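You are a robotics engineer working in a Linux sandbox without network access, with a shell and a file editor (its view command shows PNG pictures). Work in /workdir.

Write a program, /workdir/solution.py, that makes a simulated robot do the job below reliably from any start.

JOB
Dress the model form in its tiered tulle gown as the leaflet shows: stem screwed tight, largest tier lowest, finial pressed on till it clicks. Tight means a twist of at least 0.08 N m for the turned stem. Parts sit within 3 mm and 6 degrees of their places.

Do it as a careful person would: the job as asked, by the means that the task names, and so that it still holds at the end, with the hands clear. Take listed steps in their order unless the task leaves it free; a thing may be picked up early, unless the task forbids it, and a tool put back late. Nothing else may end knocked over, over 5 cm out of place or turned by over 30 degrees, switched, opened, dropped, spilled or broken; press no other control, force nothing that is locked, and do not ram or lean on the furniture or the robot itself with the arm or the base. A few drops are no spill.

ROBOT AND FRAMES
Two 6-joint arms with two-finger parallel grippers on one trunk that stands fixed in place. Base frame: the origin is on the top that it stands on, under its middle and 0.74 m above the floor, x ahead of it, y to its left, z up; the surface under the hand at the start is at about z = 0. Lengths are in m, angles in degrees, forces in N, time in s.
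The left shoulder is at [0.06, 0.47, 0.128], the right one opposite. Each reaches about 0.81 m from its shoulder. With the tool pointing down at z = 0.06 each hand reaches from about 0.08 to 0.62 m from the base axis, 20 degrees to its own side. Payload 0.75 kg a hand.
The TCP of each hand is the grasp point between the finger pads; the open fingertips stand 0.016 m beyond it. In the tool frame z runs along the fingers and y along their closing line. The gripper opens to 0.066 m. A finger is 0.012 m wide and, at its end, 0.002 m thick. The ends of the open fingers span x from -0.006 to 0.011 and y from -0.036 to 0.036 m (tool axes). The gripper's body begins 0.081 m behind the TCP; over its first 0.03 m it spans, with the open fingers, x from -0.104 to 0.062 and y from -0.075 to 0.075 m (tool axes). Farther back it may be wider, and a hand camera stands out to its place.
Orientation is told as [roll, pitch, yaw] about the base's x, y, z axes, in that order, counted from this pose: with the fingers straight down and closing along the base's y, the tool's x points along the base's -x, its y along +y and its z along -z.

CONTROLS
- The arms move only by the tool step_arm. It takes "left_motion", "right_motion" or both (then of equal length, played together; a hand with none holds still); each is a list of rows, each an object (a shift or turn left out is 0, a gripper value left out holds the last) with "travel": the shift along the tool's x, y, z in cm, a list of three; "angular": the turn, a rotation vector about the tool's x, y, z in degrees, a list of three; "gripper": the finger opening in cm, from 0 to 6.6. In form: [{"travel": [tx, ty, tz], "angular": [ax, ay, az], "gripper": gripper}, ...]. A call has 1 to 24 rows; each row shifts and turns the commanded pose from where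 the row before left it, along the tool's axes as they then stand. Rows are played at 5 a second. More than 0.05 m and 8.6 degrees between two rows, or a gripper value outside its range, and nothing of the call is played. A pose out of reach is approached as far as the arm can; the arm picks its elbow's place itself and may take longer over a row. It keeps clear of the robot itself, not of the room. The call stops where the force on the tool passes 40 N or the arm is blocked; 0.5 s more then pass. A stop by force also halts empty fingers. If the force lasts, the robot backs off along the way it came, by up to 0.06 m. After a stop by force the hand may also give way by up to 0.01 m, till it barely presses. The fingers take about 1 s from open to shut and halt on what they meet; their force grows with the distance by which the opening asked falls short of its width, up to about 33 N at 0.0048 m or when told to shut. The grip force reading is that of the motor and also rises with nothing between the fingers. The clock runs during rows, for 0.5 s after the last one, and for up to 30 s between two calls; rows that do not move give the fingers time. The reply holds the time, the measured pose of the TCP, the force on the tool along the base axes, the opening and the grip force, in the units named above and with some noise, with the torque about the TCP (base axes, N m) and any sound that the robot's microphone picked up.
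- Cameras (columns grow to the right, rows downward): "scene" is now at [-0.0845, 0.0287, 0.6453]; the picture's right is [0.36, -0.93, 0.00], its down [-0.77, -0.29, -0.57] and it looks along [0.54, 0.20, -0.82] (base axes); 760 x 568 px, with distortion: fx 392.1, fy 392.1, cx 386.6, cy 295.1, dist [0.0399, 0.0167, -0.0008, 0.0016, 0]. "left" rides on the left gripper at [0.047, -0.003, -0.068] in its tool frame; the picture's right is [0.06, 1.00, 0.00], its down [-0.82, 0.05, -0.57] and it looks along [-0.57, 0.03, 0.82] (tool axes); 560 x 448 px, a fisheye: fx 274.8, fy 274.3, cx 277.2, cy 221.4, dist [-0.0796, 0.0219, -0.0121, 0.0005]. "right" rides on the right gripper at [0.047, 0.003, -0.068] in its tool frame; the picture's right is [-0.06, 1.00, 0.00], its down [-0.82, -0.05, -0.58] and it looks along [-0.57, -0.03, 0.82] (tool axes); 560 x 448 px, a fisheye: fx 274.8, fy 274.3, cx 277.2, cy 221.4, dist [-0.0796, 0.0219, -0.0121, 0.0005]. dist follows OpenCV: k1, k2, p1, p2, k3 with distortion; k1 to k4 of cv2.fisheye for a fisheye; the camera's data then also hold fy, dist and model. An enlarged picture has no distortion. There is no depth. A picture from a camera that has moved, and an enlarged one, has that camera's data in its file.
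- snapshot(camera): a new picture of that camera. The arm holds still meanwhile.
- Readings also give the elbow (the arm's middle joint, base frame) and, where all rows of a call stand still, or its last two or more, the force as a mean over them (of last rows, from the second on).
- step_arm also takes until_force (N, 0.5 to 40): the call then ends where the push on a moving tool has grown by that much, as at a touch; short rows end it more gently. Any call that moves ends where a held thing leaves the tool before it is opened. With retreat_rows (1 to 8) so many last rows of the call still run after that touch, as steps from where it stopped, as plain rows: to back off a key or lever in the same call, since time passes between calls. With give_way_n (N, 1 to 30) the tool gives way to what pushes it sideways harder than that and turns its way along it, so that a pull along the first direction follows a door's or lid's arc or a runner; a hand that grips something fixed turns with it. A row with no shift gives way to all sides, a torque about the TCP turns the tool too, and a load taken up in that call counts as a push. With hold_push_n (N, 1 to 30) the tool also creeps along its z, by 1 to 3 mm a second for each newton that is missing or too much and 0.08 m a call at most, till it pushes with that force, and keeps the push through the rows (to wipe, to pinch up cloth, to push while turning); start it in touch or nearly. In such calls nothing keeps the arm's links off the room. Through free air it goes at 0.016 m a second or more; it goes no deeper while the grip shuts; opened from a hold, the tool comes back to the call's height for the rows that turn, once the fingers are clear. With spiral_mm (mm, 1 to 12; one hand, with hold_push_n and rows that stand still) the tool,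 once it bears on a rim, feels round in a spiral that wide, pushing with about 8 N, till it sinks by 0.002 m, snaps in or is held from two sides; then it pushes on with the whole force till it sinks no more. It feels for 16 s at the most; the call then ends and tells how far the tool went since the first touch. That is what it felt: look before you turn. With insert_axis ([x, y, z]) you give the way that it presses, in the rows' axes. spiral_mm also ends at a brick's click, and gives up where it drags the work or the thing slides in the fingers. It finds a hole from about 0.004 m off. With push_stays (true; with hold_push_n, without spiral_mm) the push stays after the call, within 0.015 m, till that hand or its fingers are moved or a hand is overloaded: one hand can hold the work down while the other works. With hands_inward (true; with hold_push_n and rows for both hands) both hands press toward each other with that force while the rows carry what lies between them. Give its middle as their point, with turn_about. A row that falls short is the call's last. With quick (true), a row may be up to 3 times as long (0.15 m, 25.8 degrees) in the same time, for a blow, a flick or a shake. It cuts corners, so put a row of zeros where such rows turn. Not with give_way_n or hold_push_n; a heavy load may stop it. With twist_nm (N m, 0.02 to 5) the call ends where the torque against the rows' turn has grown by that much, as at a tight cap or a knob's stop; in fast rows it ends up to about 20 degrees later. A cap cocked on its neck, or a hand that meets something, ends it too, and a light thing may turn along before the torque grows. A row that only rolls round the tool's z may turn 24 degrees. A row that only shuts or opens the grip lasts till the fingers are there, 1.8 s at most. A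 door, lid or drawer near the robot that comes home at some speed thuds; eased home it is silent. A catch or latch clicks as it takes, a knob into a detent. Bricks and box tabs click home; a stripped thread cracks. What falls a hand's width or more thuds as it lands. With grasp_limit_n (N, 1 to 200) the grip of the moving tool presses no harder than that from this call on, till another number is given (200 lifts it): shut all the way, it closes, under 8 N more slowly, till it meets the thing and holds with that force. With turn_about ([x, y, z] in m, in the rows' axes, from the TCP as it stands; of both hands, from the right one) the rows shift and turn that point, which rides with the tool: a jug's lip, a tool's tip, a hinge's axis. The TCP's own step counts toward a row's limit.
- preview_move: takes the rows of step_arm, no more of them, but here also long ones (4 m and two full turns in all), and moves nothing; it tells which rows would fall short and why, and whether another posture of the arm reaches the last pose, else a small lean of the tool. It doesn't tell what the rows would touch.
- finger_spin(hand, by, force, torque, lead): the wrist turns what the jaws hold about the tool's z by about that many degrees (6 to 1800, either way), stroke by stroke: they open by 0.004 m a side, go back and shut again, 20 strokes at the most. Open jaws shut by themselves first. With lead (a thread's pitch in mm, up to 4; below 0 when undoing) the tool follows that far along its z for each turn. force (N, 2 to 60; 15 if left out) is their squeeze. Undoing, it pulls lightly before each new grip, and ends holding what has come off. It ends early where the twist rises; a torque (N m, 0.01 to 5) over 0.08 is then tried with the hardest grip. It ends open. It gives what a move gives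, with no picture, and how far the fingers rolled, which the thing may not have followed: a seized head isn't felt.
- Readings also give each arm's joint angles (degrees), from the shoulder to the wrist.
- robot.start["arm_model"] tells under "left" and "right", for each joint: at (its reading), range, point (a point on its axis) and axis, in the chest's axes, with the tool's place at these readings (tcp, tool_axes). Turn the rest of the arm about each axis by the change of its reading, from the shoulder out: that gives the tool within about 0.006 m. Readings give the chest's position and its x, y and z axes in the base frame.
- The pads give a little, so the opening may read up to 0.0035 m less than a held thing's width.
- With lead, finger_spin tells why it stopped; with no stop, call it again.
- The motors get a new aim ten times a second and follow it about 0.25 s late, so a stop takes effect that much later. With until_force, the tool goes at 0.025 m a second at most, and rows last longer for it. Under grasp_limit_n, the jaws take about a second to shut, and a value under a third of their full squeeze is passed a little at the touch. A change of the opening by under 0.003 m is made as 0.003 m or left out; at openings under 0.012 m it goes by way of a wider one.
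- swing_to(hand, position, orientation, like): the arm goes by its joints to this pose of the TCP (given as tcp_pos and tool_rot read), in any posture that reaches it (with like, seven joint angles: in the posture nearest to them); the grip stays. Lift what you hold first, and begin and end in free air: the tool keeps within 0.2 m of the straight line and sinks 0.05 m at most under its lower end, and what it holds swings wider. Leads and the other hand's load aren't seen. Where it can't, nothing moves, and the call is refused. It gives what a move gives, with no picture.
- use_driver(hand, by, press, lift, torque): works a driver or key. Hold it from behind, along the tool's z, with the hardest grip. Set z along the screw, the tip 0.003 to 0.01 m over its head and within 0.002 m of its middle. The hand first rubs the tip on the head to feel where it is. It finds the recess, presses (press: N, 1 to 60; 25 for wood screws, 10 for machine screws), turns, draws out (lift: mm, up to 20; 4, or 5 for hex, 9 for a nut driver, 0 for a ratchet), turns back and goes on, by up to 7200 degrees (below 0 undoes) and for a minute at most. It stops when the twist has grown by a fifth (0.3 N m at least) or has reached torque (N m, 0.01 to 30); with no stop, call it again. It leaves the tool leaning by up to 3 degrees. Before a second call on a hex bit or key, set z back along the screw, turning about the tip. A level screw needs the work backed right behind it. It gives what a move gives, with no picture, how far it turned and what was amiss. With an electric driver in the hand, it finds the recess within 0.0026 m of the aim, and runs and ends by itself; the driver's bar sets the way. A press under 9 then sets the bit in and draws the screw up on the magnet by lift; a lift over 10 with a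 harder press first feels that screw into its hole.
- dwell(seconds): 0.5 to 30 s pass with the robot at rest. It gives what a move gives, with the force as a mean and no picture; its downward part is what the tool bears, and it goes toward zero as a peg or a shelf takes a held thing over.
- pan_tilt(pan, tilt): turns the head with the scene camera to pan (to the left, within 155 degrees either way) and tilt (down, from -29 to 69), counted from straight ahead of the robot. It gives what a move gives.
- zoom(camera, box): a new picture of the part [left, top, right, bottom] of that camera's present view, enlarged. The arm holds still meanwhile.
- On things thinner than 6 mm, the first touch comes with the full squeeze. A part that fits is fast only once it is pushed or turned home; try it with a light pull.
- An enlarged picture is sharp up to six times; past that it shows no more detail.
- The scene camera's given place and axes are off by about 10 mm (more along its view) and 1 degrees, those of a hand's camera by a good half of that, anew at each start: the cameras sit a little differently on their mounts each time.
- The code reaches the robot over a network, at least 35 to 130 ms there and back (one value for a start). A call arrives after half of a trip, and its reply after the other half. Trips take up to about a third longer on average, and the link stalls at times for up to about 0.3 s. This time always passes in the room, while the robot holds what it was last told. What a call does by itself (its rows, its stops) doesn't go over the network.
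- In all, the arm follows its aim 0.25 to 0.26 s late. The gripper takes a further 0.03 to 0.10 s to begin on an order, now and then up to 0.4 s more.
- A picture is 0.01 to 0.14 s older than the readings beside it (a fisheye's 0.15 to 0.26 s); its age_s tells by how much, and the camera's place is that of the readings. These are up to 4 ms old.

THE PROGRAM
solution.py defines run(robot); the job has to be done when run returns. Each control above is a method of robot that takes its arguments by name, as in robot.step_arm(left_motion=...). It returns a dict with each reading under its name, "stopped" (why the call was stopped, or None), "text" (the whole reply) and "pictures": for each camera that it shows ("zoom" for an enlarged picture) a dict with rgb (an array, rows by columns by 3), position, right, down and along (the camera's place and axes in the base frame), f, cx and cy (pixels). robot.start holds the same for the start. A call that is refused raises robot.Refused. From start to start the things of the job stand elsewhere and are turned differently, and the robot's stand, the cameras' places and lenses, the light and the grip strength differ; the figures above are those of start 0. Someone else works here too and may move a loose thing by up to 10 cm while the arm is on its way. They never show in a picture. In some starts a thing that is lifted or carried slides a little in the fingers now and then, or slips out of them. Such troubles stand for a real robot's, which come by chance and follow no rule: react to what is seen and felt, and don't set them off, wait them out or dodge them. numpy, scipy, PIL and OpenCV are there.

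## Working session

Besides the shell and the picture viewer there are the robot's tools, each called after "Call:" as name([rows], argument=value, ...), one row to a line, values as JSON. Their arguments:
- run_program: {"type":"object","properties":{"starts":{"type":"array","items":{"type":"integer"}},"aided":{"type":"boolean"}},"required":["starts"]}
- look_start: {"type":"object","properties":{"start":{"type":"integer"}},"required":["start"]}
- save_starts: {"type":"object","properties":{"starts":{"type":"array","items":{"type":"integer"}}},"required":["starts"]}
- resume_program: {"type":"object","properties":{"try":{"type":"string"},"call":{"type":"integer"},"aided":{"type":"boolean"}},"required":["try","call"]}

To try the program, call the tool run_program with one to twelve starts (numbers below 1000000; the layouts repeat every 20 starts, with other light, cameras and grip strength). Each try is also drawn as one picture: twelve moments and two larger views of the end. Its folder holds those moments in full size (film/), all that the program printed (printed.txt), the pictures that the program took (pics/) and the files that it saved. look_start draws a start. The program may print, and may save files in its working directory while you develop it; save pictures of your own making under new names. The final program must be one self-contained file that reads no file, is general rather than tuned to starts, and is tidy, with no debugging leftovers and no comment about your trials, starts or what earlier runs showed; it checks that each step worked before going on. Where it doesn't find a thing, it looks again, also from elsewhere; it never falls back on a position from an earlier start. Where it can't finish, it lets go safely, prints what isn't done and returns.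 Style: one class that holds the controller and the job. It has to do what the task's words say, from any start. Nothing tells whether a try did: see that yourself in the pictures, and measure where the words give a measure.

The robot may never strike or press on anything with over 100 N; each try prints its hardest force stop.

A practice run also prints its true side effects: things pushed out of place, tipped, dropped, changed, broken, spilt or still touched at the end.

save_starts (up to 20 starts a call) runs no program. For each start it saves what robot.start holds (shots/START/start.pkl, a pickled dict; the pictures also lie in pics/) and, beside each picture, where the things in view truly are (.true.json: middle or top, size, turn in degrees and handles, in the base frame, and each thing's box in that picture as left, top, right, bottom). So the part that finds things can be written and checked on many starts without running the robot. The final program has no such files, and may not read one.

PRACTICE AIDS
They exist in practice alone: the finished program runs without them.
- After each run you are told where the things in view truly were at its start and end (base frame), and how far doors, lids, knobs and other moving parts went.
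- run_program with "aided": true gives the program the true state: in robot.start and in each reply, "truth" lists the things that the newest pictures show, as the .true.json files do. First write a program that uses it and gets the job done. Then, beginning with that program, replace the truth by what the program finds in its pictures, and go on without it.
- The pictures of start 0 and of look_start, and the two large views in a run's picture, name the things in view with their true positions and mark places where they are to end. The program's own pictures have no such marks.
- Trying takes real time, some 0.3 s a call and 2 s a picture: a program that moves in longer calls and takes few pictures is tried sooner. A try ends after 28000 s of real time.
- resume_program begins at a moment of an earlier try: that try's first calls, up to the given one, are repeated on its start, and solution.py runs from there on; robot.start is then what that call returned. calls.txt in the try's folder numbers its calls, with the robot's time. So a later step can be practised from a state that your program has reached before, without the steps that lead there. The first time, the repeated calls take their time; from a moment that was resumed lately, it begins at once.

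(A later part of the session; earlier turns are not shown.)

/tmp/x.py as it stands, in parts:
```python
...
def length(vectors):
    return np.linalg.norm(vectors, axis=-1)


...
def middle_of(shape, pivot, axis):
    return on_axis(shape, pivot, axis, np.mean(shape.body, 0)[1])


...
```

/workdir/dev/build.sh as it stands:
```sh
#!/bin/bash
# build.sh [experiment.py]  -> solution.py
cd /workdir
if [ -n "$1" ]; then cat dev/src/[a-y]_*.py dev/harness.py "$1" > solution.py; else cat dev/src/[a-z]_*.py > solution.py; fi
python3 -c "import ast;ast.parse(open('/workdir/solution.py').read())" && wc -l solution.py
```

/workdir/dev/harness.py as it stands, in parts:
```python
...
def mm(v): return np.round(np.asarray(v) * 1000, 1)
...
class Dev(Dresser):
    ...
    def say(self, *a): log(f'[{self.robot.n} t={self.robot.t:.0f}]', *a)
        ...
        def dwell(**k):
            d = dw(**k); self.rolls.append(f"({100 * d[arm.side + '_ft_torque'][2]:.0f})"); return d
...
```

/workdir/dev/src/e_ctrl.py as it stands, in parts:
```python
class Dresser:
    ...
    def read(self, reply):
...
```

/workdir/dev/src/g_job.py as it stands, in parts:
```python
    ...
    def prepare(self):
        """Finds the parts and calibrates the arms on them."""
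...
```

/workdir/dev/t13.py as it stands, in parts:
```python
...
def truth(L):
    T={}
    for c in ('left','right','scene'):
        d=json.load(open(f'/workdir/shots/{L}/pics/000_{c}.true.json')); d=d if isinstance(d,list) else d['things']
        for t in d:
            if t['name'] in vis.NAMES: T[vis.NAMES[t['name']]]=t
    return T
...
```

```bash
cd /workdir; diff -r dev/src_bak13 dev/src; awk 'length>100' dev/src/*.py
```

```text
diff -r dev/src_bak13/a_head.py dev/src/a_head.py
35a36
> OUTLOOKS = ((20, 57), (10, 61), (30, 53))  # pan and tilt of the head (degrees), tried in turn
diff -r dev/src_bak13/d_colour.py dev/src/d_colour.py
5,6c5,6
<     wooden = tone[tone[..., 0] - tone[..., 2] > 0.22]
<     tone -= np.median(wooden, 0) if len(wooden) else 0
---
>     warmth = tone[..., 0] - tone[..., 2]  # in any light, the wood is the warmest large surface
>     tone -= np.median(tone[warmth > np.percentile(warmth, 90) - 0.22], 0)
diff -r dev/src_bak13/e_ctrl.py dev/src/e_ctrl.py
8c8
<         self.clicked = False
---
>         self.clicked, self.looks = False, 0
diff -r dev/src_bak13/g_job.py dev/src/g_job.py
469c469,471
<             self.read(self.robot.pan_tilt(pan=20, tilt=57))
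---
>             pan, tilt = OUTLOOKS[self.looks % len(OUTLOOKS)]
>             self.looks += 1
>             self.read(self.robot.pan_tilt(pan=pan, tilt=tilt))
```

```bash
cd /workdir; cat dev/src/g_job.py
```

```text
    # ------------------------------------------------------------------------------ planning
    def holds(self, part, pivot, axis, cylinders, headroom=0.05, spare=0.006):
        """For each arm and slant, the best way to hold a part at a pose, and what it costs."""
        shape, axes = part.shape, approaches(part.shape, axis)
        tcp = np.array([grasp_point(shape, pivot, axis, grasp(shape, slant), ways)
                        for slant, ways in enumerate(axes)])
        lean = np.arctan2(-axes[..., 2, 0], -axes[..., 2, 2])
        opening = opening_for(shape.width / 1000)
        least, usual, greatest = np.radians(shape.leans)
        fits = (lean > least) & (lean < greatest) & (lowest_point(tcp, axes, opening) > -0.001)
        unusual = (lean - usual) ** 2 + 4 * abs(axes[..., 2, 1])
        unusual[ENDWISE:] += 2
        best = Record(pivot=pivot, axis=axis, cost=np.full((2, ENDWISE + 1), np.inf),
                      axes=np.zeros((2, ENDWISE + 1, 3, 3)))
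        for hand, (side, arm) in enumerate(self.arms.items()):
            low = self.joints_for(side, tcp, axes)
            high = self.joints_for(side, tcp + headroom * UP, axes)
            able = (fits & (joint_room(low) > 2 * DEG) & (joint_room(high) > 0)
                    & (base_distance(low) > 0.7 * BASE_ZONE))
            if not able.any():
                continue
            room = np.zeros(lean.shape)
            room[able] = self.clearance(side, low[able], hand_points(opening), cylinders)
            costs = (unusual + 3 * np.maximum(1 - room / 0.03, 0) ** 2
                     + posture_cost(low) + 0.3 * posture_cost(high)
                     + sum(np.exp(-4 * length(low - snag) ** 2) for snag in arm.snags))
            for slant, cost in enumerate(costs):
                for k in cost.argsort():
                    way = slant, k
                    if room[way] > spare and self.permitted(arm, tcp[way], axes[way]):
                        best.cost[hand, slant], best.axes[hand, slant] = cost[k], axes[way]
                        break
        return best

    def home(self, part):
        """Where a part's pivot belongs on the form."""
        top = self.tower[-1] if self.tower else self.parts['foot']
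        return np.r_[top.pivot[:2], (part.shape.base + part.shape.pivot) / 1000]

    def earlier(self, part):
        parts = list(self.parts.values())
        return parts[:parts.index(part)]

    def gown(self, part):
        """Cylinders around the form as it will be when a part's turn comes."""
        return [cylinder for other in self.earlier(part)
                for cylinder in hull_cylinders(other.shape, self.home(other), UP)]

    def form_holds(self, part, headroom):
        others = self.obstacles([part, *self.earlier(part)])
        goal = self.holds(part, self.home(part), UP, others, headroom)
        if part.name == 'stem':
            goal.cost[:, np.flatnonzero(SLANTS)] = np.inf
        elif part.name != 'finial':  # held aslant, a part hides the peg from the camera
            goal.cost[:, np.flatnonzero(SLANTS > 35 * DEG)] += 2
        return goal

    def free_spots(self, part, count=10):
        """Roomy places on the table, clear of the next part and of where the gown will hang."""
        radius = max(part.shape.hull[0][0], part.shape.hull[-1][1] / 2) / 1000
        grid = np.mgrid[0.05:0.6:0.015, -0.3:0.7:0.015, 0:1].reshape(3, -1).T
        kept = [(x, y, 0.16, 1) for x, y, _ in SHOULDER.values()]
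        kept.append((*self.home(part)[:2], HEM + 0.02, 1))
        if part is not self.next_part():
            kept.append((*self.next_part().pivot[:2], 0.1, 1))
        room = gap(grid, self.obstacles([part]) + kept)
        room = np.minimum(room, 0.02 - self.outside(grid))
        merit = np.minimum(room - radius, 0.06) - 0.02 * length(grid - part.pivot)
        merit[room - radius < 0.012] = -np.inf
        spots = []
        while len(spots) < count and merit.max() > -np.inf:
            spots.append(grid[merit.argmax()])
            merit[length(grid - spots[-1]) < 0.06] = -np.inf
        return spots

    def table_holds(self, part, tilt, over=0):
        """The holds of a part that rests with a tilt on the free spots, or so far over them."""
        cylinders = self.obstacles([part]) + self.gown(part)
        axes = euler('ZY', np.arange(8 if tilt else 1) * 45 * DEG, tilt)[..., 2]
        height = resting_height(part.shape, axes[0]) + over
        return [self.holds(part, spot + height * UP, axis, cylinders)
                for spot in self.free_spots(part) for axis in axes]

    def plan(self, part, to_form=True, detours=0):
        """The next move of a part: which hand takes it how, and how it puts it where. It goes by
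        way of the table where it has to be turned or handed on, less readily after detours."""
        def link(a, b):
            return (a.cost + b.cost).min() + 1.5

        shape = part.shape
        goal = self.form_holds(part, (shape.mouth + shape.slide) / 1000 + 0.025)
        around = self.obstacles([part, *(self.tower if self.over_form(part) else [])])
        outward = unit(min((part.pivot - base for base in SHOULDER.values()), key=length) * LEVEL)
        for short, skew in product(SHORTS, SKEWS if abs(part.axis[2]) < 0.95 else [0]):
            here = self.holds(part, part.pivot + short * outward, spin(skew * UP) @ part.axis,
                              around, spare=0.003)
            for arm, costs in zip(self.arms.values(), here.cost):
                if arm.load:
                    here.cost[:] = np.inf
                    costs[arm.load.slant] = 0
            if here.cost.min() < np.inf:
                break
        routes = [(link(here, goal) if to_form and not short else np.inf, goal)]
        if to_form and shape is OVERTURNED:
            routes = [(link(here, a), a) for a in self.table_holds(part, TIPPING, 0.015)]
        elif routes[0][0] > 3.5 + 2 * detours:
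            standing = self.table_holds(part, 0)
            onward = [min([link(a, goal)] + [link(a, b) + link(b, goal) for b in standing])
                      for a in standing]
            routes += [(link(here, a) + rest, a) for a, rest in zip(standing, onward)]
            if abs(part.axis[2]) < 0.95 and min(cost for cost, _ in routes) > 8 + 3 * detours:
                now = min(angle_between(part.axis, UP), TIPPING)
                tilt = min(np.radians(shape.tilts), key=lambda tilt: abs(tilt - now))
                lying = self.table_holds(part, tilt)
                routes += [(link(here, a) + min([link(a, goal)] + [
                    link(a, b) + rest for b, rest in zip(standing, onward)]), a) for a in lying]
        cost, there = min(routes, key=lambda route: route[0], default=(np.inf, None))
        if cost == np.inf:
            raise Cramped(f'no hand can get at the {shape.label}')
        hand, slant = np.unravel_index((here.cost + there.cost).argmin(), here.cost.shape)
        return Record(side=list(self.arms)[hand], slant=slant, take=here.axes[hand, slant],
                      put=there.axes[hand, slant], pivot=there.pivot, axis=there.axis,
                      skew=spin(skew * UP), short=short * outward, final=there is goal)

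    def in_the_way(self, part):
        """Whether the gown would come down on a loose part, or keep the hands from it."""
        beside = length((hull_points(part.shape, part.pivot, part.axis) - self.home(part))[:, :2])
        if beside.min() < HEM + 0.008:
            return part.name not in ('stem', 'cage', 'largest') and len(self.tower) < 4
        if beside.min() > 0.2:
            return False
        others = self.obstacles([part, *self.earlier(part)])
        now, later = (self.holds(part, part.pivot, part.axis, cylinders).cost.min()
                      for cylinders in (self.obstacles([part]), others + self.gown(part)))
        return later > max(3, now + 2)

    # ------------------------------------------------------------------------------ handling
    def squeeze(self, arm, opening, force=200):
        self.send(arm, [{'gripper': 100 * opening}, {'travel': [0, 0, 0]}], grasp_limit_n=force)

    def reach_for(self, arm, part, axes, grip, short=0):
        """Looks at a part from just above, and brings the open fingers round it."""
        shape, planned_axis, opening = part.shape, part.axis, opening_for(grip.width)
        tcp = grasp_point(shape, part.pivot + short, part.axis, grip, axes)
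        self.travel(arm, self.joints_for(arm.side, tcp + 0.05 * UP, axes), grip=opening)
        fit = self.sight(arm.side, shape, part.pivot, part.axis, 0.015, 0.1)
        if not fit:
            part.lost, part.refuted = True, part.refuted[-2:] + [part.pivot]
            raise Setback(f'the {shape.label} is not where it was')
        self.note(part, fit)
        axes = align(planned_axis, part.axis) @ axes
        tcp = grasp_point(shape, part.pivot + short, part.axis, grip, axes)
        tcp[2] += max(0.001 - lowest_point(tcp, axes, opening), 0)
        self.settle(arm, tcp + 0.025 * UP, axes, 0.003)
        self.settle(arm, tcp, axes, 0.0008)

    def pick(self, part, move):
        """Takes a part and lifts it. Gives the arm that holds it."""
        arm, grip = self.use(move.side), grasp(part.shape, move.slant)
        self.reach_for(arm, part, move.take, grip, move.short)
        self.squeeze(arm, 0, GRIP_FORCE)
        tcp, axes = self.tool_pose(arm.side)
        arm.load = Record(part=part, slant=move.slant, width=grip.width,
                          pivot=undo(axes, part.pivot - tcp),
                          axis=undo(axes, move.skew @ part.axis))
        part.mark = part.fit = None
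        if self.shift(arm, 0.025 * UP, rest=2)[arm.side + '_mean force'][2] < -TOUCH:
            self.settle(arm, tcp, axes, 0.001)
            self.let_go(arm)
            raise Setback(f'the {part.shape.label} does not come free')
        self.check_load(arm)
        return arm

    @staticmethod
    def holding(arm):
        return abs(arm.width - arm.load.width) < 0.006

    def check_load(self, arm):
        """Measures how a part lies in the fingers, as it may have slid or swung in them. Gives
        whether its outline shows there."""
        load, shape = arm.load, arm.load.part.shape
        if not self.holding(arm):
            raise Setback(f'the {shape.label} is not in the fingers')
        tcp, axes = self.tool_pose(arm.side)
        pivot, axis = tcp + axes @ load.pivot, axes @ load.axis
        swung = spin(np.arange(-60, 61, 12)[:, None] * DEG * axes[:, 1]) @ axis
        fit = (self.sight(arm.side, shape, pivot, axis, 0.008, 0.15)
               or self.sight(arm.side, shape, pivot, swung, 0.02, 0.15))
        if fit:
            pivot, seen_axis = self.seen_pose(fit)
            load.pivot = undo(axes, pivot - tcp)
            if load.part.name not in FLAT or angle_between(axis, seen_axis) > 6 * DEG:
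                load.axis = undo(axes, seen_axis)
        return bool(fit)

    @staticmethod
    def carrying(load, pivot, axis, axes):
        """The tool's pose, with axes near these, that gives its load a pose."""
        axes = align(axes @ load.axis, axis) @ axes
        return pivot - axes @ load.pivot, axes

    def let_go(self, arm):
        """Opens the fingers and draws them up."""
        tcp, axes = self.tool_pose(arm.side)
        load, arm.load = arm.load, None
        if load:
            load.part.pivot, load.part.axis = tcp + axes @ load.pivot, axes @ load.axis
        self.squeeze(arm, opening_for(max(arm.width, 0.02)))
        self.follow(arm, self.rise(arm.side, arm.joints, tcp[2] + 0.04)[1:], rest=2)

    def set_down(self, arm, move):
        """Puts the load on the table; as it hangs, if it has swung far in the fingers."""
        part, hanging = arm.load.part, move.put @ arm.load.axis
        if angle_between(hanging, move.axis) > 25 * DEG:
            move.axis, move.pivot[2] = hanging, resting_height(part.shape, hanging)
        tcp, axes = self.carrying(arm.load, move.pivot, move.axis, move.put)
        self.travel(arm, self.joints_for(arm.side, tcp + 0.03 * UP, axes))
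        self.check_load(arm)
        tcp, axes = self.carrying(arm.load, move.pivot, move.axis, move.put)
        self.settle(arm, tcp + 0.004 * UP, axes, 0.002)
        over = self.tool_pose(arm.side)[0][2] - tcp[2]
        if over < 0.01:  # any higher, it has met something
            self.shift(arm, -(over + 0.0015) * UP, rest=1)
        self.let_go(arm)
        fit = self.sight(arm.side, part.shape, part.pivot, move.axis, 0.015, 0.1)
        if not fit:
            part.lost = True
            raise Setback(f'the {part.shape.label} did not stay where it was put')
        self.note(part, fit)

    def to_stem(self, point, most=np.inf):
        """The level way from a point to the stem's axis, or so much of it."""
        way = (self.parts['stem'].pivot - point) * LEVEL
        return unit(way) * min(length(way), most)

    def lower(self, arm, tcp, axes, depth, play):
        """Lowers the load toward a pose, over a peg that begins depth higher and takes an offset
        of play, till it bears. Once on the peg, it uses its play so that the form rises straight.
        Gives the height that is then left, or None if nothing bears it."""
        load = arm.load
        inward = 0 if load.part.name in UNFASTENED else self.to_stem(self.home(load.part), 0.001)
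        mouth = on_axis(load.part.shape, load.pivot, load.axis, load.part.shape.mouth)
        home, free, bearing, corrections = tcp + axes @ mouth, 1.0, 0, 4
        for _ in range(30):
            now, now_axes = self.tool_pose(arm.side)
            miss = now + now_axes @ mouth - home
            over = miss[2] - depth
            if bearing > (0 if miss[2] < 0.002 or over > -0.001 else 1):
                return miss[2]
            if miss[2] < -0.005:
                return None
            step, aside = np.clip(0.5 * over, 0.0025, 0.03), 0
            if 0.001 < over < 0.005 and length(miss[:2]) > play and corrections:
                step, corrections = 0.0003, corrections - 1
            elif over < -0.004:
                step, aside = np.clip(miss[2] + 0.001, 0.002, 0.006), 1.5 * inward
            path = self.line(arm, tcp + aside + (miss[2] - step) * UP, axes)
            push = self.follow(arm, path, rest=2)[arm.side + '_mean force'][2]
            if over - step > 0.004:
                free = np.clip(push, free, 4)
            bearing = bearing + 1 if push > free + 4.5 else 0
        raise Setback(f'the {load.part.shape.label} does not go down')

    def measure_peg(self, part, move):
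        """Has the hand that is to fetch a part look at the peg first, as the part will hide it."""
        arm, below = self.use(move.side), self.tower[-1]
        tcp = grasp_point(part.shape, move.pivot, UP, grasp(part.shape), move.put)
        self.travel(arm, self.joints_for(arm.side, tcp + 0.04 * UP, move.put), grip=WIDE_OPEN)
        fit = self.sight(arm.side, below.shape, below.pivot, UP, 0.012)
        if fit:
            below.mark = None
            self.note(below, fit)

    def slide_on(self, arm, move):
        """Slides the load over the peg on top of the form."""
        part, below = arm.load.part, self.tower[-1]
        depth, play = part.shape.slide / 1000, 0.0008 if part.name in UNFASTENED else 0.0012
        tcp, axes = self.carrying(arm.load, self.home(part), UP, move.put)
        hover = (depth + part.shape.mouth / 1000 + 0.03) * UP
        self.travel(arm, self.joints_for(arm.side, tcp + hover, axes))
        for attempt in range(10):
            if not self.check_load(arm):
                break
            if part.shape.mouth == 0:
                fit = self.sight(arm.side, WORN[below.name], below.pivot, UP, 0.006)
                if fit and fit.power > (0.36 if below.name in FLAT else 0.45):
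                    below.mark = None if attempt else below.mark
                    self.note(below, fit)
                elif below.name == 'foot' and not fit:
                    break
            spiral = 0.7 * play * attempt ** 0.5 if attempt > 2 else 0
            aside = spiral * euler('ZY', 2.4 * attempt, 0)[:, 0]
            tcp, axes = self.carrying(arm.load, self.home(part) + aside, UP, move.put)
            left = self.lower(arm, tcp, axes, depth, play)
            if left is not None and left < depth - 0.0035:  # it may have slid in the fingers
                return
            self.follow(arm, self.line(arm, tcp + (depth + 0.03) * UP, axes), rest=2)
            if left is None:
                break
        raise Setback(f'the {part.shape.label} does not go onto the {below.shape.label}')

    # ------------------------------------------------------------------------------ fastening
    def take_on_form(self, part, grip):
        """Brings the handiest open fingers round a part that is on the form. Gives their arm."""
        holds = self.form_holds(part, 0.075)
        if holds.cost.min() == np.inf:
            raise Cramped(f'no hand can get at the {part.shape.label} on the form')
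        hand, slant = np.unravel_index(holds.cost.argmin(), holds.cost.shape)
        arm = self.use(list(self.arms)[hand])
        self.reach_for(arm, part, align(UP, part.axis) @ holds.axes[hand, slant], grip)
        return arm

    def roll(self, arm, angle, lead=0):
        """Turns the wrist to an angle, along a thread. Gives the twist that it then feels."""
        turn = angle - arm.aim[5]
        sink, count = lead * turn / (2 * np.pi), int(abs(turn) / (23.5 * DEG)) + 1
        reply = self.send(arm, [{'travel': [0, 0, 100 * sink]},
                                *[{'angular': [0, 0, turn / DEG / count]}] * count])
        tcp, axes, _, _ = arm_chain(np.r_[arm.aim[:5], angle])
        arm.aim = arm_joints(tcp + sink * axes[:, 2], axes)
        return reply[arm.side + '_ft_torque'][2]

    def roll_range(self, arm):
        """Between which angles a wrist can turn freely where it is."""
        angles = np.arange(-140, 141, 10) * DEG
        postures = np.c_[np.tile(arm.joints[:5], (len(angles), 1)), angles]
        room = self.clearance(arm.side, postures, hand_points(0.045), self.obstacles(
            [self.parts['foot'], self.parts['stem']]))
        tight = angles[(room < 0.008) | (joint_room(postures) < -2 * DEG)]
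        return (tight[tight < arm.joints[5]].max(initial=-150 * DEG) + 10 * DEG,
                tight[tight > arm.joints[5]].min(initial=150 * DEG) - 10 * DEG)

    def stroke(self, arm, end):
        """Turns the gripped stem on, bearing on it lightly. Gives whether it has got tight."""
        sag, strains = arm.sag, []
        self.shift(arm, -0.003 * UP)
        # Strained any more often, the stem would roll out of fingers that slip.
        while arm.aim[5] < end - 4 * DEG and len(strains) < 3 and max(strains, default=0) < FIRM:
            angle = min(arm.aim[5] + (8 if strains else 18) * DEG, end)
            twists = [self.roll(arm, angle, THREAD_LEAD)]
            while len(twists) < 5 and np.mean(twists) > 0.7 * TIGHT:
                twists.append(self.robot.dwell(seconds=0.5)[arm.side + '_ft_torque'][2])
            if len(twists) == 5:
                strains.append(np.mean(twists))
        arm.sag = sag
        self.shift(arm, 0.0003 * UP)
        return max(strains, default=0) > TIGHT

    def screw(self, part):
        """Turns the stem down, stroke by stroke, till it is tight."""
        arm = self.take_on_form(part, grasp(part.shape))
        first, last = self.roll_range(arm)
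        for _ in range(int(2000 * DEG / max(last - first, 60 * DEG))):
            self.roll(arm, first)
            fit = self.sight(arm.side, part.shape, part.pivot, UP, 0.006)
            centre = self.seen_pose(fit)[0] if fit else part.pivot
            _, axes = self.tool_pose(arm.side)
            self.settle(arm, np.r_[centre[:2], self.home(part)[2] + 0.002 + PINCH],
                        align(axes[:, 2], -UP) @ axes, 0.0008)
            self.squeeze(arm, 0)
            if abs(arm.width - part.shape.width / 1000) > 0.005:
                raise Setback('the stem is not in the fingers')
            if self.stroke(arm, last):
                self.let_go(arm)
                self.look_after(arm, part)
                return
            self.squeeze(arm, opening_for(arm.width))
        raise Setback('the stem does not get tight')

    def take_knob(self, part):
        """Grips the finial by its knob, over its shoulder. Gives the arm and the tool's pose."""
        arm = self.take_on_form(part, FINIAL_KNOB)
        self.squeeze(arm, 0)
        if arm.width < 0.007:
            raise Setback('the finial is not in the fingers')
        return arm, *self.tool_pose(arm.side)

    def press(self, part):
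        """Pushes the finial down till it clicks."""
        arm, tcp, axes = self.take_knob(part)
        for _ in range(40):
            sunk = tcp[2] - self.tool_pose(arm.side)[0][2]
            reply = self.follow(arm, self.line(arm, tcp - (sunk + 0.002) * UP, axes), rest=2)
            if self.clicked or sunk > 0.01 or reply[arm.side + '_mean force'][2] > 36:
                break
        for _ in range(8):
            reply = self.follow(arm, self.line(arm, tcp + 0.001 * UP, axes), rest=2)
            if reply[arm.side + '_mean force'][2] < 8:
                break
        self.let_go(arm)
        if not self.clicked:
            raise Setback('the finial does not click')
        self.look_after(arm, part)

    def straighten(self, part):
        """Eases the finial over the stem, if the parts between have shifted in their play."""
        for _ in range(3):
            if length(self.to_stem(part.pivot)) < 0.0018:
                return
            arm, tcp, axes = self.take_knob(part)
            self.settle(arm, tcp + self.to_stem(part.pivot, 0.003), axes, 0.0006)
            self.let_go(arm)
            self.look_after(arm, part)

    # ------------------------------------------------------------------------------ the job
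    def sits(self, part, fit, rise=0):
        """Whether a sighting shows a part on its peg and no more than rise over its place."""
        pivot, axis = self.seen_pose(fit)
        eye, _ = self.camera_pose(fit.camera, fit.reading)
        ray, miss = unit(pivot - eye), pivot - self.home(part)
        miss = miss - ray * np.clip((miss - rise * UP) @ ray, -0.0015, 0.0015)
        return (length(miss[:2]) < 0.005 and -0.003 < miss[2] < rise + 0.002
                and angle_between(axis, UP) < (8 if part.name in FLAT else 5) * DEG)

    def look_after(self, arm, part):
        """Measures a part that a hand has just left on the form."""
        fit = self.sight(arm.side, WORN[part.name], self.home(part), UP, 0.01)
        if not fit or not self.sits(part, fit, UNFASTENED.get(part.name, 0)):
            fit = self.look_on_form(part)
        if not fit:
            part.lost = True
            raise Setback(f'the {part.shape.label} did not stay on the form')
        self.note(part, fit)

    def put_on(self, part):
        """Brings a part onto the form, unless it is there already, and fastens it."""
        rise = UNFASTENED.get(part.name, 0)
        if not (part.fit and self.sits(part, part.fit, rise)):
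            for detours in range(5):
                move = self.plan(part, detours=detours)
                if move.final and part.shape.mouth and not self.over_form(part):
                    self.measure_peg(part, move)
                arm = self.pick(part, move)
                if move.final:
                    break
                self.set_down(arm, move)
            else:
                raise Setback(f'the {part.shape.label} does not get to the form')
            self.clicked = False
            self.slide_on(arm, move)
            self.let_go(arm)
            self.look_after(arm, part)
        if part.name == 'stem' and self.sits(part, part.fit, rise):
            self.screw(part)
        elif part.name == 'finial' and self.sits(part, part.fit, rise):
            self.press(part)
            self.straighten(part)
        if not self.sits(part, part.fit):
            raise Setback(f'the {part.shape.label} does not sit in its place')
        self.tower.append(part)
        self.note(part, part.fit)

    def put_aside(self, part):
        """Moves a part out of the way. Gives whether there was room for that."""
        try:
            move = self.plan(part, to_form=False)
        except Cramped:
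            return False
        self.set_down(self.pick(part, move), move)
        return True

    def prepare(self):
        """Finds the parts and calibrates the arms on them."""
        for arm in self.arms.values():
            if arm.joints[2] < JOINT_LOW[2]:  # an arm that is nearly straight follows rows badly
                self.swing(arm, PARKED[arm.side])
        self.park_both()
        if self.area is None:
            pan, tilt = OUTLOOKS[self.looks % len(OUTLOOKS)]
            self.looks += 1
            self.read(self.robot.pan_tilt(pan=pan, tilt=tilt))
            self.lenses['scene'] = self.robot.snapshot(camera='scene')['pictures']['scene']
            self.search_by_head()
            if len(self.lost_parts()) > 4:
                raise Setback('too few of the parts are in sight')
            self.ground = self.covered()
            self.area = ConvexHull(self.ground)
        for side in ('right', 'left'):
            if not self.arms[side].calibrated:
                self.calibrate_arm(self.use(side))
                self.check_table()

    def covered(self):
        """Points of the table that outline the parts."""
        return np.vstack([hull_points(part.shape, part.pivot, part.axis)[:, :2]
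                          for part in self.parts.values() if not part.lost])

    def next_part(self):
        return list(self.parts.values())[len(self.tower)]

    def step(self):
        """Makes sure of where everything is, and does the leaflet's next step."""
        if not all(arm.calibrated for arm in self.arms.values()):
            self.prepare()
        for part in self.lost_parts():
            self.right_skirt(part)
        self.park_both()
        self.check_form()
        self.check_table()
        part = self.next_part()
        if part.name == 'foot':
            self.search_by_hand(part)
            self.tower.append(part)
            return
        for other in self.lost_parts():
            self.search_by_hand(other)
        self.area = ConvexHull(np.vstack([self.ground, self.covered()]))
        later = list(self.parts.values())[len(self.tower) + 1:]
        for other in later:
            if len(self.tower) > 1 and self.in_the_way(other):
                self.put_aside(other)
        try:
            self.put_on(part)
        except Cramped:
            nearest = sorted(later, key=lambda other: length(other.pivot - part.pivot))[:4]
            if not any(self.put_aside(other) for other in nearest):
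                raise

    def free_hands(self):
        """Sets down what the hands still hold, opens them and takes them out of the way."""
        self.read(self.robot.dwell(seconds=0.5))
        for arm in self.arms.values():
            if self.from_parked(arm) > 4 * DEG:
                arm.snags.append(arm.joints)
            if arm.adrift:
                self.swing(arm, arm.joints + arm.sag)
            if arm.load and self.holding(arm):
                self.set_down(arm, self.plan(arm.load.part, to_form=False))
            elif arm.load:
                part, arm.load = arm.load.part, None
                part.lost, part.pivot = True, self.tool_pose(arm.side)[0]
            if arm.width < 0.04:
                self.squeeze(arm, 0.045)
        self.park_both()

    def attempt(self, action):
        """Whether an action goes through without a setback."""
        try:
            action()
        except (Setback, self.robot.Refused) as trouble:
            print(f'Setback: {trouble}')
            return False
        return True

    def dress(self):
        """Does the job. After a setback it frees its hands, looks round and tries again, but only
        so often without getting any further."""
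        most, stalled, free = 0, 0, True
        while len(self.tower) < len(self.parts) and stalled < 24:
            free = self.attempt(self.step if free else self.free_hands)
            stalled = 0 if len(self.tower) > most else stalled + 1
            most = max(most, len(self.tower))
        for _ in range(4):
            if self.attempt(self.free_hands):
                break
        missing = [part.shape.label for part in self.parts.values() if part not in self.tower]
        print('Not done: ' + ', '.join(missing) if missing else 'The form is dressed.')
```

```bash
cd /workdir; cat dev/src/f_find.py dev/src/d_colour.py; cat dev/harness.py
```

```text
    # ------------------------------------------------------------------------------ finding
    def survey(self, camera, points, radius):
        """Wide views round these points, with their colours told apart."""
        views = list(filter(None, (self.view(camera, point, radius) for point in points)))
        for view in views:
            view.colours = colour_shares(view)
        return views

    def hidden(self, eye, point, but=()):
        """Whether a point lies in or, seen from the eye, behind a part or an arm's base."""
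        ray = point + np.linspace(0, 0.6, 40)[:, None] * (eye - point)
        return gap(ray, self.obstacles(but)[1:]).min() < -0.003

    def likely_places(self, view, part, tilt):
        """Rows (likeness, pivot, axis) of where a view suggests that a part rests with a tilt."""
        shape, rows = part.shape, [np.zeros((0, 7))]
        radius = int(shape.hull[0][0] / 1000 * view.f * -view.axes[2, 2] / view.place[2]) + 1
        near, far = (cv2.blur(view.colours[shape.colours[0]], (k * radius,) * 2) for k in (2, 4))
        step = max(2, radius // 8)
        spots = np.argwhere((near - far)[::step, ::step] > 0.1 / len(shape.colours) ** 3) * step
        rays = np.c_[(spots[:, ::-1] - view.centre) / view.f, np.ones(len(spots))] @ view.axes.T
        rays = rays[rays[:, 2] < -0.3]
        for axis in euler('ZY', np.arange(16 if tilt else 1) * 22.5 * DEG, tilt * DEG)[..., 2]:
            offset = middle_of(shape, np.zeros(3), axis)
            pivots = self.land(part, view.place, rays, self.level(part, axis) + offset[2]) - offset
            pivots = pivots[(abs(pivots - TABLE_MIDDLE)[:, :2] < TABLE_REACH).all(1)][:30000]
            if len(pivots):
                score = likeness(view, shape, pivots, axis)
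                rows.append(np.c_[score, pivots, np.tile(axis, (len(pivots), 1))][score > 0.15])
        return np.vstack(rows)

    def guesses(self, views, part, tilt):
        """Places at which both the colours and the outline of a part show in the views."""
        shape, guesses = part.shape, []
        fan = spin(np.arange(-21, 22, 7)[:, None] * DEG * UP) if tilt else np.eye(3)
        reach = 0.022 if part.name == 'bodice' else 0.005 + shape.hull[0][0] / 5000
        rows = np.vstack([self.likely_places(view, part, tilt) for view in views])
        for _ in range(20 if tilt else 8):
            if len(rows) == 0:
                break
            pivot, axis = rows[rows[:, 0].argmax(), 1:].reshape(2, 3)
            alike = length(rows[:, 1:4] - pivot) < 0.008 + shape.hull[0][0] / 1200
            rows = rows[~alike | (rows[:, 4:] @ axis < 0.85)]
            middle = middle_of(shape, pivot, axis)
            view = min(views, key=lambda view: abs(
                pixels(view, (middle - view.place) @ view.axes) / view.size - 0.5).max())
            fit = (not self.hidden(view.place, middle)
                   and self.fit_in(view, shape, pivot, fan @ axis, reach, 0.2 if tilt else 0.03))
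            if not fit or fit.power < 0.36:
                continue
            pivot, axis = self.resting_pose(part, fit)
            look = ruff_shape(view, pivot) if part.name == 'ruff' else shape
            like = likeness(view, look, pivot, axis)[0]
            refuted = any(length(pivot - place) < 0.02 for place in part.refuted)
            if like > 0.22 and not (refuted and view.camera == 'scene'):
                merit = like ** 2 * fit.power ** 3 * (1 if tilt == shape.tilts[0] else 0.6)
                guesses.append(Record(part=part, shape=look, fit=fit, merit=merit,
                                      offset=middle_of(shape, pivot, axis) - view.place))
        return guesses

    def identify(self, views, parts):
        """Shares out the things in the views among these parts, and looks at each closely."""
        for view in views:
            view.place, view.axes = self.camera_pose(view.camera, view.reading)
        guesses = [guess for part in parts for tilt in part.shape.tilts if views
                   for guess in self.guesses(views, part, tilt)]
        things, scores, chosen = [], np.zeros((len(parts), len(guesses))), {}
        for guess in sorted(guesses, key=lambda guess: -guess.merit):
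            near = [k for k, ray in enumerate(things) if length(np.cross(ray, guess.offset)) < 0.03]
            if not near:
                things.append(unit(guess.offset))
            cell = parts.index(guess.part), near[0] if near else len(things) - 1
            if cell not in chosen:
                scores[cell], chosen[cell] = guess.merit, guess
        for cell in zip(*linear_sum_assignment(scores, maximize=True)):
            if cell in chosen:
                part, fit = chosen[cell].part, chosen[cell].fit
                part.shape = chosen[cell].shape
                fit = self.sight(fit.camera, part.shape, *self.resting_pose(part, fit), 0.004)
                if fit:
                    self.note(part, fit)

    def lost_parts(self):
        return [part for part in self.parts.values() if part.lost]

    def search_by_head(self):
        if self.lost_parts():
            self.park_both()
            tiles = [np.array([x, y, 0.03]) for x in (0.15, 0.4) for y in (-0.1, 0.18, 0.46)]
            views = self.survey('scene', tiles, 0.2)
            if not self.sightings:  # the foot's size tells how far the table is
                self.identify(views, [self.parts['foot']])
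            self.identify(views, self.lost_parts())

    def look_from(self, point, distance, variant=0):
        """Takes a hand's camera to an easy viewpoint of a point. Gives its arm, or None."""
        options = []
        for arm in self.arms.values():
            joints = self.viewpoints(arm, point, distance)
            if len(joints):
                costs = posture_cost(joints) + 0.1 * length(joints - arm.joints)
                eyes, _ = self.camera_pose(arm.side, joints)
                options += [(cost, arm.side, posture) for cost, posture, eye
                            in zip(costs, joints, eyes) if not self.hidden(eye, point + 0.02 * UP)]
        if not options:
            return None
        options.sort(key=lambda option: option[0])
        _, side, posture = options[7 * variant % len(options)]
        self.travel(self.use(side), posture, grip=WIDE_OPEN)
        return self.arms[side]

    def search_by_hand(self, part):
        """Looks for a part where it was, then where the head can't see, then all over."""
        eye, _ = self.camera_pose('scene')
        grid = np.mgrid[0.08:0.53:0.04, -0.24:0.63:0.04, 0.02:1].reshape(3, -1).T
        grid = grid[gap(grid, self.obstacles()) > 0.015]
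        urgency = np.array([self.hidden(eye, spot) for spot in grid]) - length(grid - part.pivot)
        spot = part.pivot * LEVEL + 0.02 * UP
        while part.lost and len(grid):
            arm = self.look_from(spot, 0.16)
            if arm:
                self.identify(self.survey(arm.side, [spot], 0.14), self.lost_parts())
            unseen = length(grid - spot) > (0.085 if arm else 0.01)
            grid, urgency = grid[unseen], urgency[unseen]
            spot = grid[urgency.argmax()] if len(grid) else None
        if part.lost:
            raise Setback(f'the {part.shape.label} is nowhere to be seen')

    def check_table(self):
        """Looks whether the loose parts are where they were, and seeks those that aren't."""
        self.park_both()
        view, = self.survey('scene', [TABLE_MIDDLE], 0.42)
        for part in self.parts.values():
            shape, pivot, axis = part.shape, part.pivot, part.axis
            if (not part.lost and part not in self.tower
                    and not self.hidden(view.place, middle_of(shape, pivot, axis), [part])
                    and likeness(view, shape, pivot, axis)[0] < 0.45):
                part.lost = not self.sight('scene', shape, pivot, axis, 0.004)
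        self.search_by_head()

    def look_on_form(self, part):
        """Seeks a part at its place on the form with a hand's camera."""
        for variant in range(2):
            arm = self.look_from(self.home(part) + 0.01 * UP, 0.07, variant)
            fit = arm and self.sight(arm.side, WORN[part.name], self.home(part), UP, 0.02, 0.2)
            if fit and fit.power > 0.36 and self.seen_pose(fit)[0][2] > self.home(part)[2] - 0.004:
                return fit
        return None

    def over_form(self, part):
        return bool(self.tower) and length((part.pivot - self.home(part))[:2]) < 0.03

    def miss(self, fit, place):
        return length(self.seen_pose(fit)[0] - place)

    def askew(self, part, fit):
        """Whether a sighting shows a skirt (the cage or a tier) that is tilted."""
        return bool(fit and part.shape.mouth) and self.seen_pose(fit)[1][2] < np.cos(4 * DEG)

    def right_skirt(self, part):
        """Stands a lost skirt on the table, if it hangs on the form or leans where it fell."""
        if not (self.tower and part.shape.mouth):
            return
        top = self.tower[-1].pivot
        axes = euler('ZY', np.arange(24) * 45 * DEG, np.repeat([10, 24, 38], 8) * DEG)[..., 2]
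        for spot in (top + 0.03 * UP, np.r_[part.pivot[:2], self.level(part, UP)]):
            self.park_both()
            view = self.view('scene', spot, 0.12)
            fit = view and self.fit_in(view, part.shape, spot, axes, 0.08, 0.2)
            if not self.askew(part, fit) or fit.power < 0.33:
                continue
            pivot, axis = self.seen_pose(fit)
            arm = self.look_from(pivot, 0.08)
            fit = arm and self.sight(arm.side, part.shape, pivot, axis, 0.03, 0.2)
            if self.askew(part, fit) and fit.power > 0.45 and self.miss(fit, top) > 0.012:
                self.note(part, fit)
                self.put_aside(part)
                return

    def check_form(self):
        """Measures the top of the form afresh. A part that is gone from there counts as lost."""
        part = self.next_part()
        if self.tower and (part.lost or self.over_form(part)):
            fit = self.look_on_form(part)
            part.lost = not fit
            if fit:
                self.note(part, fit)
                if part.name != 'stem':  # any other part hides the one under it
                    return
        while self.tower:
            top = self.tower[-1]
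            fit = self.sight('scene', WORN[top.name], top.pivot, UP, 0.008)
            if not fit or self.askew(top, fit) or self.miss(fit, top.pivot) > 0.012:
                fit = self.look_on_form(top)
            if fit and not self.askew(top, fit):
                self.note(top, fit)
                return
            self.tower.pop().lost = True
            self.right_skirt(top)

# ---------------------------------------------------------------------------------- colours
def colour_shares(view):
    """For each of the colours, a map of how surely the pixels of a view have it."""
    tone = cv2.GaussianBlur(view.tone, (0, 0), 0.8)
    warmth = tone[..., 0] - tone[..., 2]  # in any light, the wood is the warmest large surface
    tone -= np.median(tone[warmth > np.percentile(warmth, 90) - 0.22], 0)
    red, green, blue = np.moveaxis(tone, 2, 0)
    looks = np.dstack([tone.mean(2), red - green, blue - green])
    near = {name: np.exp(-0.5 * length((looks - middle) / spread) ** 2).astype('f4')
            for name, (middle, spread) in COLOURS.items()}
    total = sum(near.values()) + 0.02
    return {name: share / total for name, share in near.items()}


def likeness(view, shape, pivots, axis):
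    """For each pivot, by how much a part's silhouette holds more of the part's colours than the
    band around it does."""
    colour = sum(view.colours[name] for name in shape.colours)
    colour = cv2.GaussianBlur(colour, (0, 0), shape.hull[0][0] / 25)
    ways = euler('ZY', np.arange(20) * 18 * DEG, 0)[:, :2, 0].astype('f4')
    pivots = (np.atleast_2d(pivots) - view.place) @ view.axes
    body = pivots[:, None] + ring_points(shape, shape.body, axis, 20) @ view.axes
    body = pixels(view, body).astype('f4')
    rim = np.take_along_axis(body, (ways @ body.swapaxes(1, 2)).argmax(2)[..., None], 1)
    middle, margin = rim.mean(1, keepdims=True), ways * view.f / pivots[:, 2, None, None]
    inside = np.hstack([middle + share * (rim - middle) for share in (0.45, 0.72, 0.92)])
    outside = np.hstack([middle + 1.04 * (rim - middle) + far * margin for far in (0.001, 0.005)])
    held, spilt = (cv2.remap(colour, spots.astype('f4'), None, cv2.INTER_LINEAR).mean(1)
                   for spots in (inside, outside))
    return np.where(((outside > 0) & (outside < view.size)).all((1, 2)), held - spilt, 0)


def ruff_shape(view, pivot):
    """Which way up the ruff lies, told by where its frill shows round its collar."""
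    upright, overturned = (likeness(view, shape, pivot, UP)[0]
                           for shape in (SHAPES['ruff'], OVERTURNED))
    return OVERTURNED if overturned > upright + 0.1 else SHAPES['ruff']


def lightness_agrees(view, shape, fit):
    """Whether a fitted part is as dark or as pale as it should be, if its shape has probes."""
    tones = []
    for ring in getattr(shape, 'probes', ()):
        points = fit.pivot + ring_points(shape, [ring], fit.axis, 24)
        spots = pixels(view, points[length(points).argsort()[:12]]).astype('f4')
        tones.append(np.median(cv2.remap(view.tone, spots[None], None, cv2.INTER_LINEAR)))
    return not tones or (tones[0] < tones[1] - shape.dark) == ('black' in shape.colours)




# ================================================================== DEV HARNESS
import pickle, time, sys, os, traceback, builtins
sys.path.insert(0, '/workdir/dev')
import vis
np.set_printoptions(precision=3, suppress=True, linewidth=200)
LOGF = None
def log(*a):
    global LOGF
    if LOGF is None: LOGF = open('dev.log', 'a')
    builtins.print(*a, file=LOGF, flush=True)
def mm(v): return np.round(np.asarray(v) * 1000, 1)
class Counted:
    def __init__(s, robot, n=0):
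        s.r = robot; s.n = n; s.start = robot.start; s.Refused = robot.Refused; s.truth = {}; s.t = 0; s.last = None; s.cap = n + 2000; s.t0 = time.time()
        s.take(robot.start)
    def take(s, d):
        for t in d.get('truth', []) or []:
            if t['name'] in vis.NAMES: s.truth[vis.NAMES[t['name']]] = dict(t, n=s.n)
        if 'time_s' in d: s.t = d['time_s']; s.last = d
    def __getattr__(s, k):
        f = getattr(s.r, k)
        def g(**kw):
            if s.n > s.cap or time.time() - s.t0 > 1800: raise RuntimeError('harness cap')
            d = f(**kw); s.n += 1; s.take(d)
            extra = [l for l in d['text'].split('\n') if l and not l.startswith(('time_s', 'left_', 'right_', 'chest', 'head pan', 'left joints allow', 'right joints allow', 'stops so far'))]
            if extra and k not in ('zoom', 'snapshot', 'preview_move'): log(f'   [{s.n}] {k} NOTE', ' | '.join(extra)[:400])
            return d
        return g
class Dev(Dresser):
    quiet = False
    def __init__(self, robot, state=None):
        if state:
            d = pickle.load(open(state, 'rb')); n = d.pop('n'); tr = d.pop('truth')
            super().__init__(Record(start=pickle.load(open('/workdir/shots/0/start.pkl', 'rb'))))
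            self.__dict__.update(d)
            self.robot = Counted(robot, n); self.robot.truth = {**tr, **self.robot.truth}
            if 'left_tcp_pos' in robot.start: self.read(robot.start)
            for p in self.parts.values(): p.shape = SHAPES[p.name]
            for a in self.arms.values(): a.__dict__.setdefault('snags', [])
            if 'ground' not in d: self.ground = self.area.points
        else:
            super().__init__(Counted(robot))
        globals()['print'] = lambda *a: (self.say('PRINT', *a), builtins.print(*a))
    def say(self, *a): log(f'[{self.robot.n} t={self.robot.t:.0f}]', *a)
    def checkpoint(self, tag):
        d = {k: v for k, v in self.__dict__.items() if k != 'robot'}; d['n'] = self.robot.n; d['truth'] = self.robot.truth
        os.makedirs('states', exist_ok=True)
        pickle.dump(d, open(f'states/{self.robot.n}.pkl', 'wb')); self.say('CHECKPOINT', tag)
    def step(self):
        self.read(self.robot.dwell(seconds=0.5)); self.checkpoint(self.next_part().name); return super().step()
    def guesses(self, views, part, tilt):
        self.quiet = True
        try: G = super().guesses(views, part, tilt)
        finally: self.quiet = False
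        if G: self.say('  guesses', part.name, tilt, [(round(1000 * g.merit), mm(self.resting_pose(part, g.fit)[0]).round().tolist()) for g in sorted(G, key=lambda g: -g.merit)[:2]])
        return G
    def survey(self, camera, points, radius):
        V = super().survey(camera, points, radius); os.makedirs('fits', exist_ok=True)
        for k, v in enumerate(V):
            tag = f'fits/{self.robot.n - len(V) + 1 + k:04d}_{camera}_survey'
            cv2.imwrite(tag + '.jpg', v.rgb[..., ::-1], [1, 93])
            pickle.dump(dict(view=dict(camera=v.camera, reading=v.reading, f=v.f, centre=v.centre, size=v.size), pose=(v.place, v.axes)), open(tag + '.pkl', 'wb'))
        return V
    def fit_in(self, view, shape, pivot, axes, reach, tilt_doubt):
        fit = super().fit_in(view, shape, pivot, axes, reach, tilt_doubt)
        if self.quiet: return fit
        name = [k for k, s in SHAPES.items() if s.label == shape.label][0]
        im = (255 * (view.rgb / 255.) ** 0.7).astype('u1')
        if fit:
            p, a = self.seen_pose(fit)
            self.say(f'  fit {view.camera} {name} r{1000*reach:.0f} pw {fit.power:.2f} at', mm(p), 'mv', mm(p - pivot), f'tilt {np.degrees(angle_between(a, UP)):.1f} dt {np.degrees(angle_between(a, np.array(axes)).min()):.1f}')
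            for u in trace(view, shape, fit.pivot, fit.axis, 8)[1]: cv2.circle(im, tuple((u * 16).round().astype(int).tolist()), 14, (0, 255, 0), -1, cv2.LINE_AA, 4)
        else: self.say(f'  fit {view.camera} {name} NONE')
        os.makedirs('fits', exist_ok=True); tag = f'fits/{self.robot.n:04d}_{view.camera}_{name}'
        cv2.imwrite(tag + '.jpg', im[..., ::-1], [1, 80])
        cv2.imwrite(tag + '.raw.webp', view.rgb[..., ::-1], [cv2.IMWRITE_WEBP_QUALITY, 90, ])
        pickle.dump(dict(view=dict(camera=view.camera, reading=view.reading, f=view.f, centre=view.centre, size=view.size), pose=self.camera_pose(view.camera, view.reading), name=name, worn=shape is WORN[name], pivot=pivot, axes=axes, reach=reach, tilt_doubt=tilt_doubt, fit=fit and vars(fit), truth=self.robot.truth.get(name)), open(tag + '.pkl', 'wb'))
        return fit
    def calibrate_arm(self, arm):
        super().calibrate_arm(arm)
        for c, e in self.errors.items(): self.say(' errors', c, np.round(e / DOUBT_UNITS, 1).tolist())
    def plan(self, part, *a, **k):
        m = super().plan(part, *a, **k); lean = lambda x: np.degrees(np.arctan2(-x[2, 0], -x[2, 2])).round()
        self.say('MOVE', part.name, m.side, 'from', mm(part.pivot).round(), 'FORM' if m.final else 'to', mm(m.pivot).round(), 'lean', lean(m.take), lean(m.put), 'END' * int(m.slant == ENDWISE), 'SKEW' * int(m.skew[0, 0] < 0.999)); return m
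    def pick(self, part, move):
        arm = super().pick(part, move); state(self, arm, 'picked'); return arm
    def settle(self, arm, tcp, axes, within):
        rows = []
        def follow(arm, path, **kw):
            r = Dev.follow(self, arm, path, **kw); t, a = self.tool_pose(arm.side); x = mm(t - tcp + PINCH * (a - axes)[:, 2])
            rows.append(f"{x[0]},{x[1]},{x[2]}:{r[arm.side + '_mean force'][2]:.0f}"); return r
        old = self.__dict__.get('follow'); self.follow = follow
        try: super().settle(arm, tcp, axes, within)
        finally:
            del self.follow
            if old: self.follow = old
            if len(rows) > 3 or any(int(r.split(':')[1]) > 7 for r in rows): self.say('   settle', mm(within), 'z', mm(tcp[2] - PINCH), ' '.join(rows))
    def follow(self, arm, path, **kw):
        q0, a0, s0 = arm.joints, arm.aim, arm.sag; r = super().follow(arm, path, **kw)
        with open('moves.txt', 'a') as f: f.write(' '.join(f'{v:.5f}' for v in np.r_[self.robot.n, arm.side == 'left', bool(arm.load), len(path), q0, a0, s0, path[-1], arm.aim, arm.joints, r.get(arm.side + '_mean force', r[arm.side + '_force'])]) + '\n')
        return r
    def lower(self, arm, tcp, axes, depth, play):
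        rows = []; load = arm.load; mouth = on_axis(load.part.shape, load.pivot, load.axis, load.part.shape.mouth); res = 'exc'
        def follow(arm, path, **kw):
            r = Dev.follow(self, arm, path, **kw); t, a = self.tool_pose(arm.side); x = mm(t + a @ mouth - tcp - axes @ mouth)
            rows.append(f"{x[0]},{x[1]},{x[2]}:{r[arm.side + '_mean force'][2]:.1f}"); return r
        self.follow = follow
        try: res = super().lower(arm, tcp, axes, depth, play)
        finally:
            del self.follow
            self.say('LOWER', load.part.name, 'left', mm(res) if isinstance(res, float) else res, ' '.join(rows))
        return res
    def roll(self, arm, angle, lead=0):
        T = super().roll(arm, angle, lead); self.rolls = getattr(self, 'rolls', []) + [f'{100*T:.0f}' if lead else '|']; return T
    def stroke(self, arm, end):
        R = self.robot; dw = R.__getattr__('dwell')
        def dwell(**k):
            d = dw(**k); self.rolls.append(f"({100 * d[arm.side + '_ft_torque'][2]:.0f})"); return d
        R.dwell = dwell
        try: return super().stroke(arm, end)
        finally: del R.dwell; self.rolls.append(f"<F{R.last[arm.side + '_force'][2]:.0f} ff{R.last[arm.side + '_finger_force']:.0f}>")
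    def screw(self, part):
        self.rolls = []; self.read(self.robot.dwell(seconds=0.5)); self.checkpoint('screw')
        try: return super().screw(part)
        finally: self.say('SCREW', ' '.join(self.rolls))
    def press(self, part):
        rows = []; self.read(self.robot.dwell(seconds=0.5)); self.checkpoint('press')
        def follow(arm, path, **kw):
            r = Dev.follow(self, arm, path, **kw)
            if arm.width < 0.025: rows.append(f"{mm(self.tool_pose(arm.side)[0][2])}:{r.get(arm.side + '_mean force', [0, 0, 0])[2]:.0f}:w{mm(arm.width)}")
            return r
        self.follow = follow
        try: return super().press(part)
        finally: del self.follow; self.say('PRESS', ' '.join(rows))
    def put_on(self, part):
        super().put_on(part); self.say('DONE', part.name, mm(part.pivot), self.robot.truth.get(part.name, {}).get('centre'))
def state(D, arm, tag='', ref=None):
    tcp, axes = D.tool_pose(arm.side); r = D.robot.last; s = arm.side
    F = np.array(r.get(s + '_mean force', r[s + '_force'])); x = ''
    if arm.load: x = f'load {mm(on_axis(arm.load.part.shape, arm.load.pivot, arm.load.axis, arm.load.part.shape.grip))}'
    D.say(tag, x, 'F', F, 'w', mm(arm.width), 'ff', r[s + '_finger_force'])
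def shot(D, cam, point, rad, tag):
    v = D.view(cam, point, rad)
    if v: os.makedirs('fits', exist_ok=True); cv2.imwrite(f'fits/{D.robot.n:04d}_{cam}_{tag}.jpg', (255 * (v.rgb[..., ::-1] / 255.) ** 0.7).astype('u1'))
def guard(f):
    def g(robot):
        try: f(robot)
        except Exception: log(traceback.format_exc()); builtins.print(traceback.format_exc()[-500:])
    return g
```

```bash
cd /workdir; cat > dev/e75.py <<'EOF'
class Look(Dev):
    def calibrate_arm(self, arm): raise KeyError
    def search_by_head(self):
        super().search_by_head()
        for p in self.parts.values():
            t = self.robot.truth.get(p.name, {}).get('centre')
            self.say('RES', self.looks, p.name, 'LOST' if p.lost else mm(p.pivot), t, '' if p.lost or t is None else 'ERR %.0f' % (1000 * length((middle_of(p.shape, p.pivot, p.axis) - np.array(t))[:2])))
@guard
def run(robot):
    for k in range(3):
        D = Look(robot)
        D.read(D.robot.dwell(seconds=0.5))
        D.looks = k
        try: D.prepare()
        except (KeyError, Setback) as e: D.say('END', repr(e))
EOF
dev/build.sh dev/e75.py
```

```text
1992 solution.py
```

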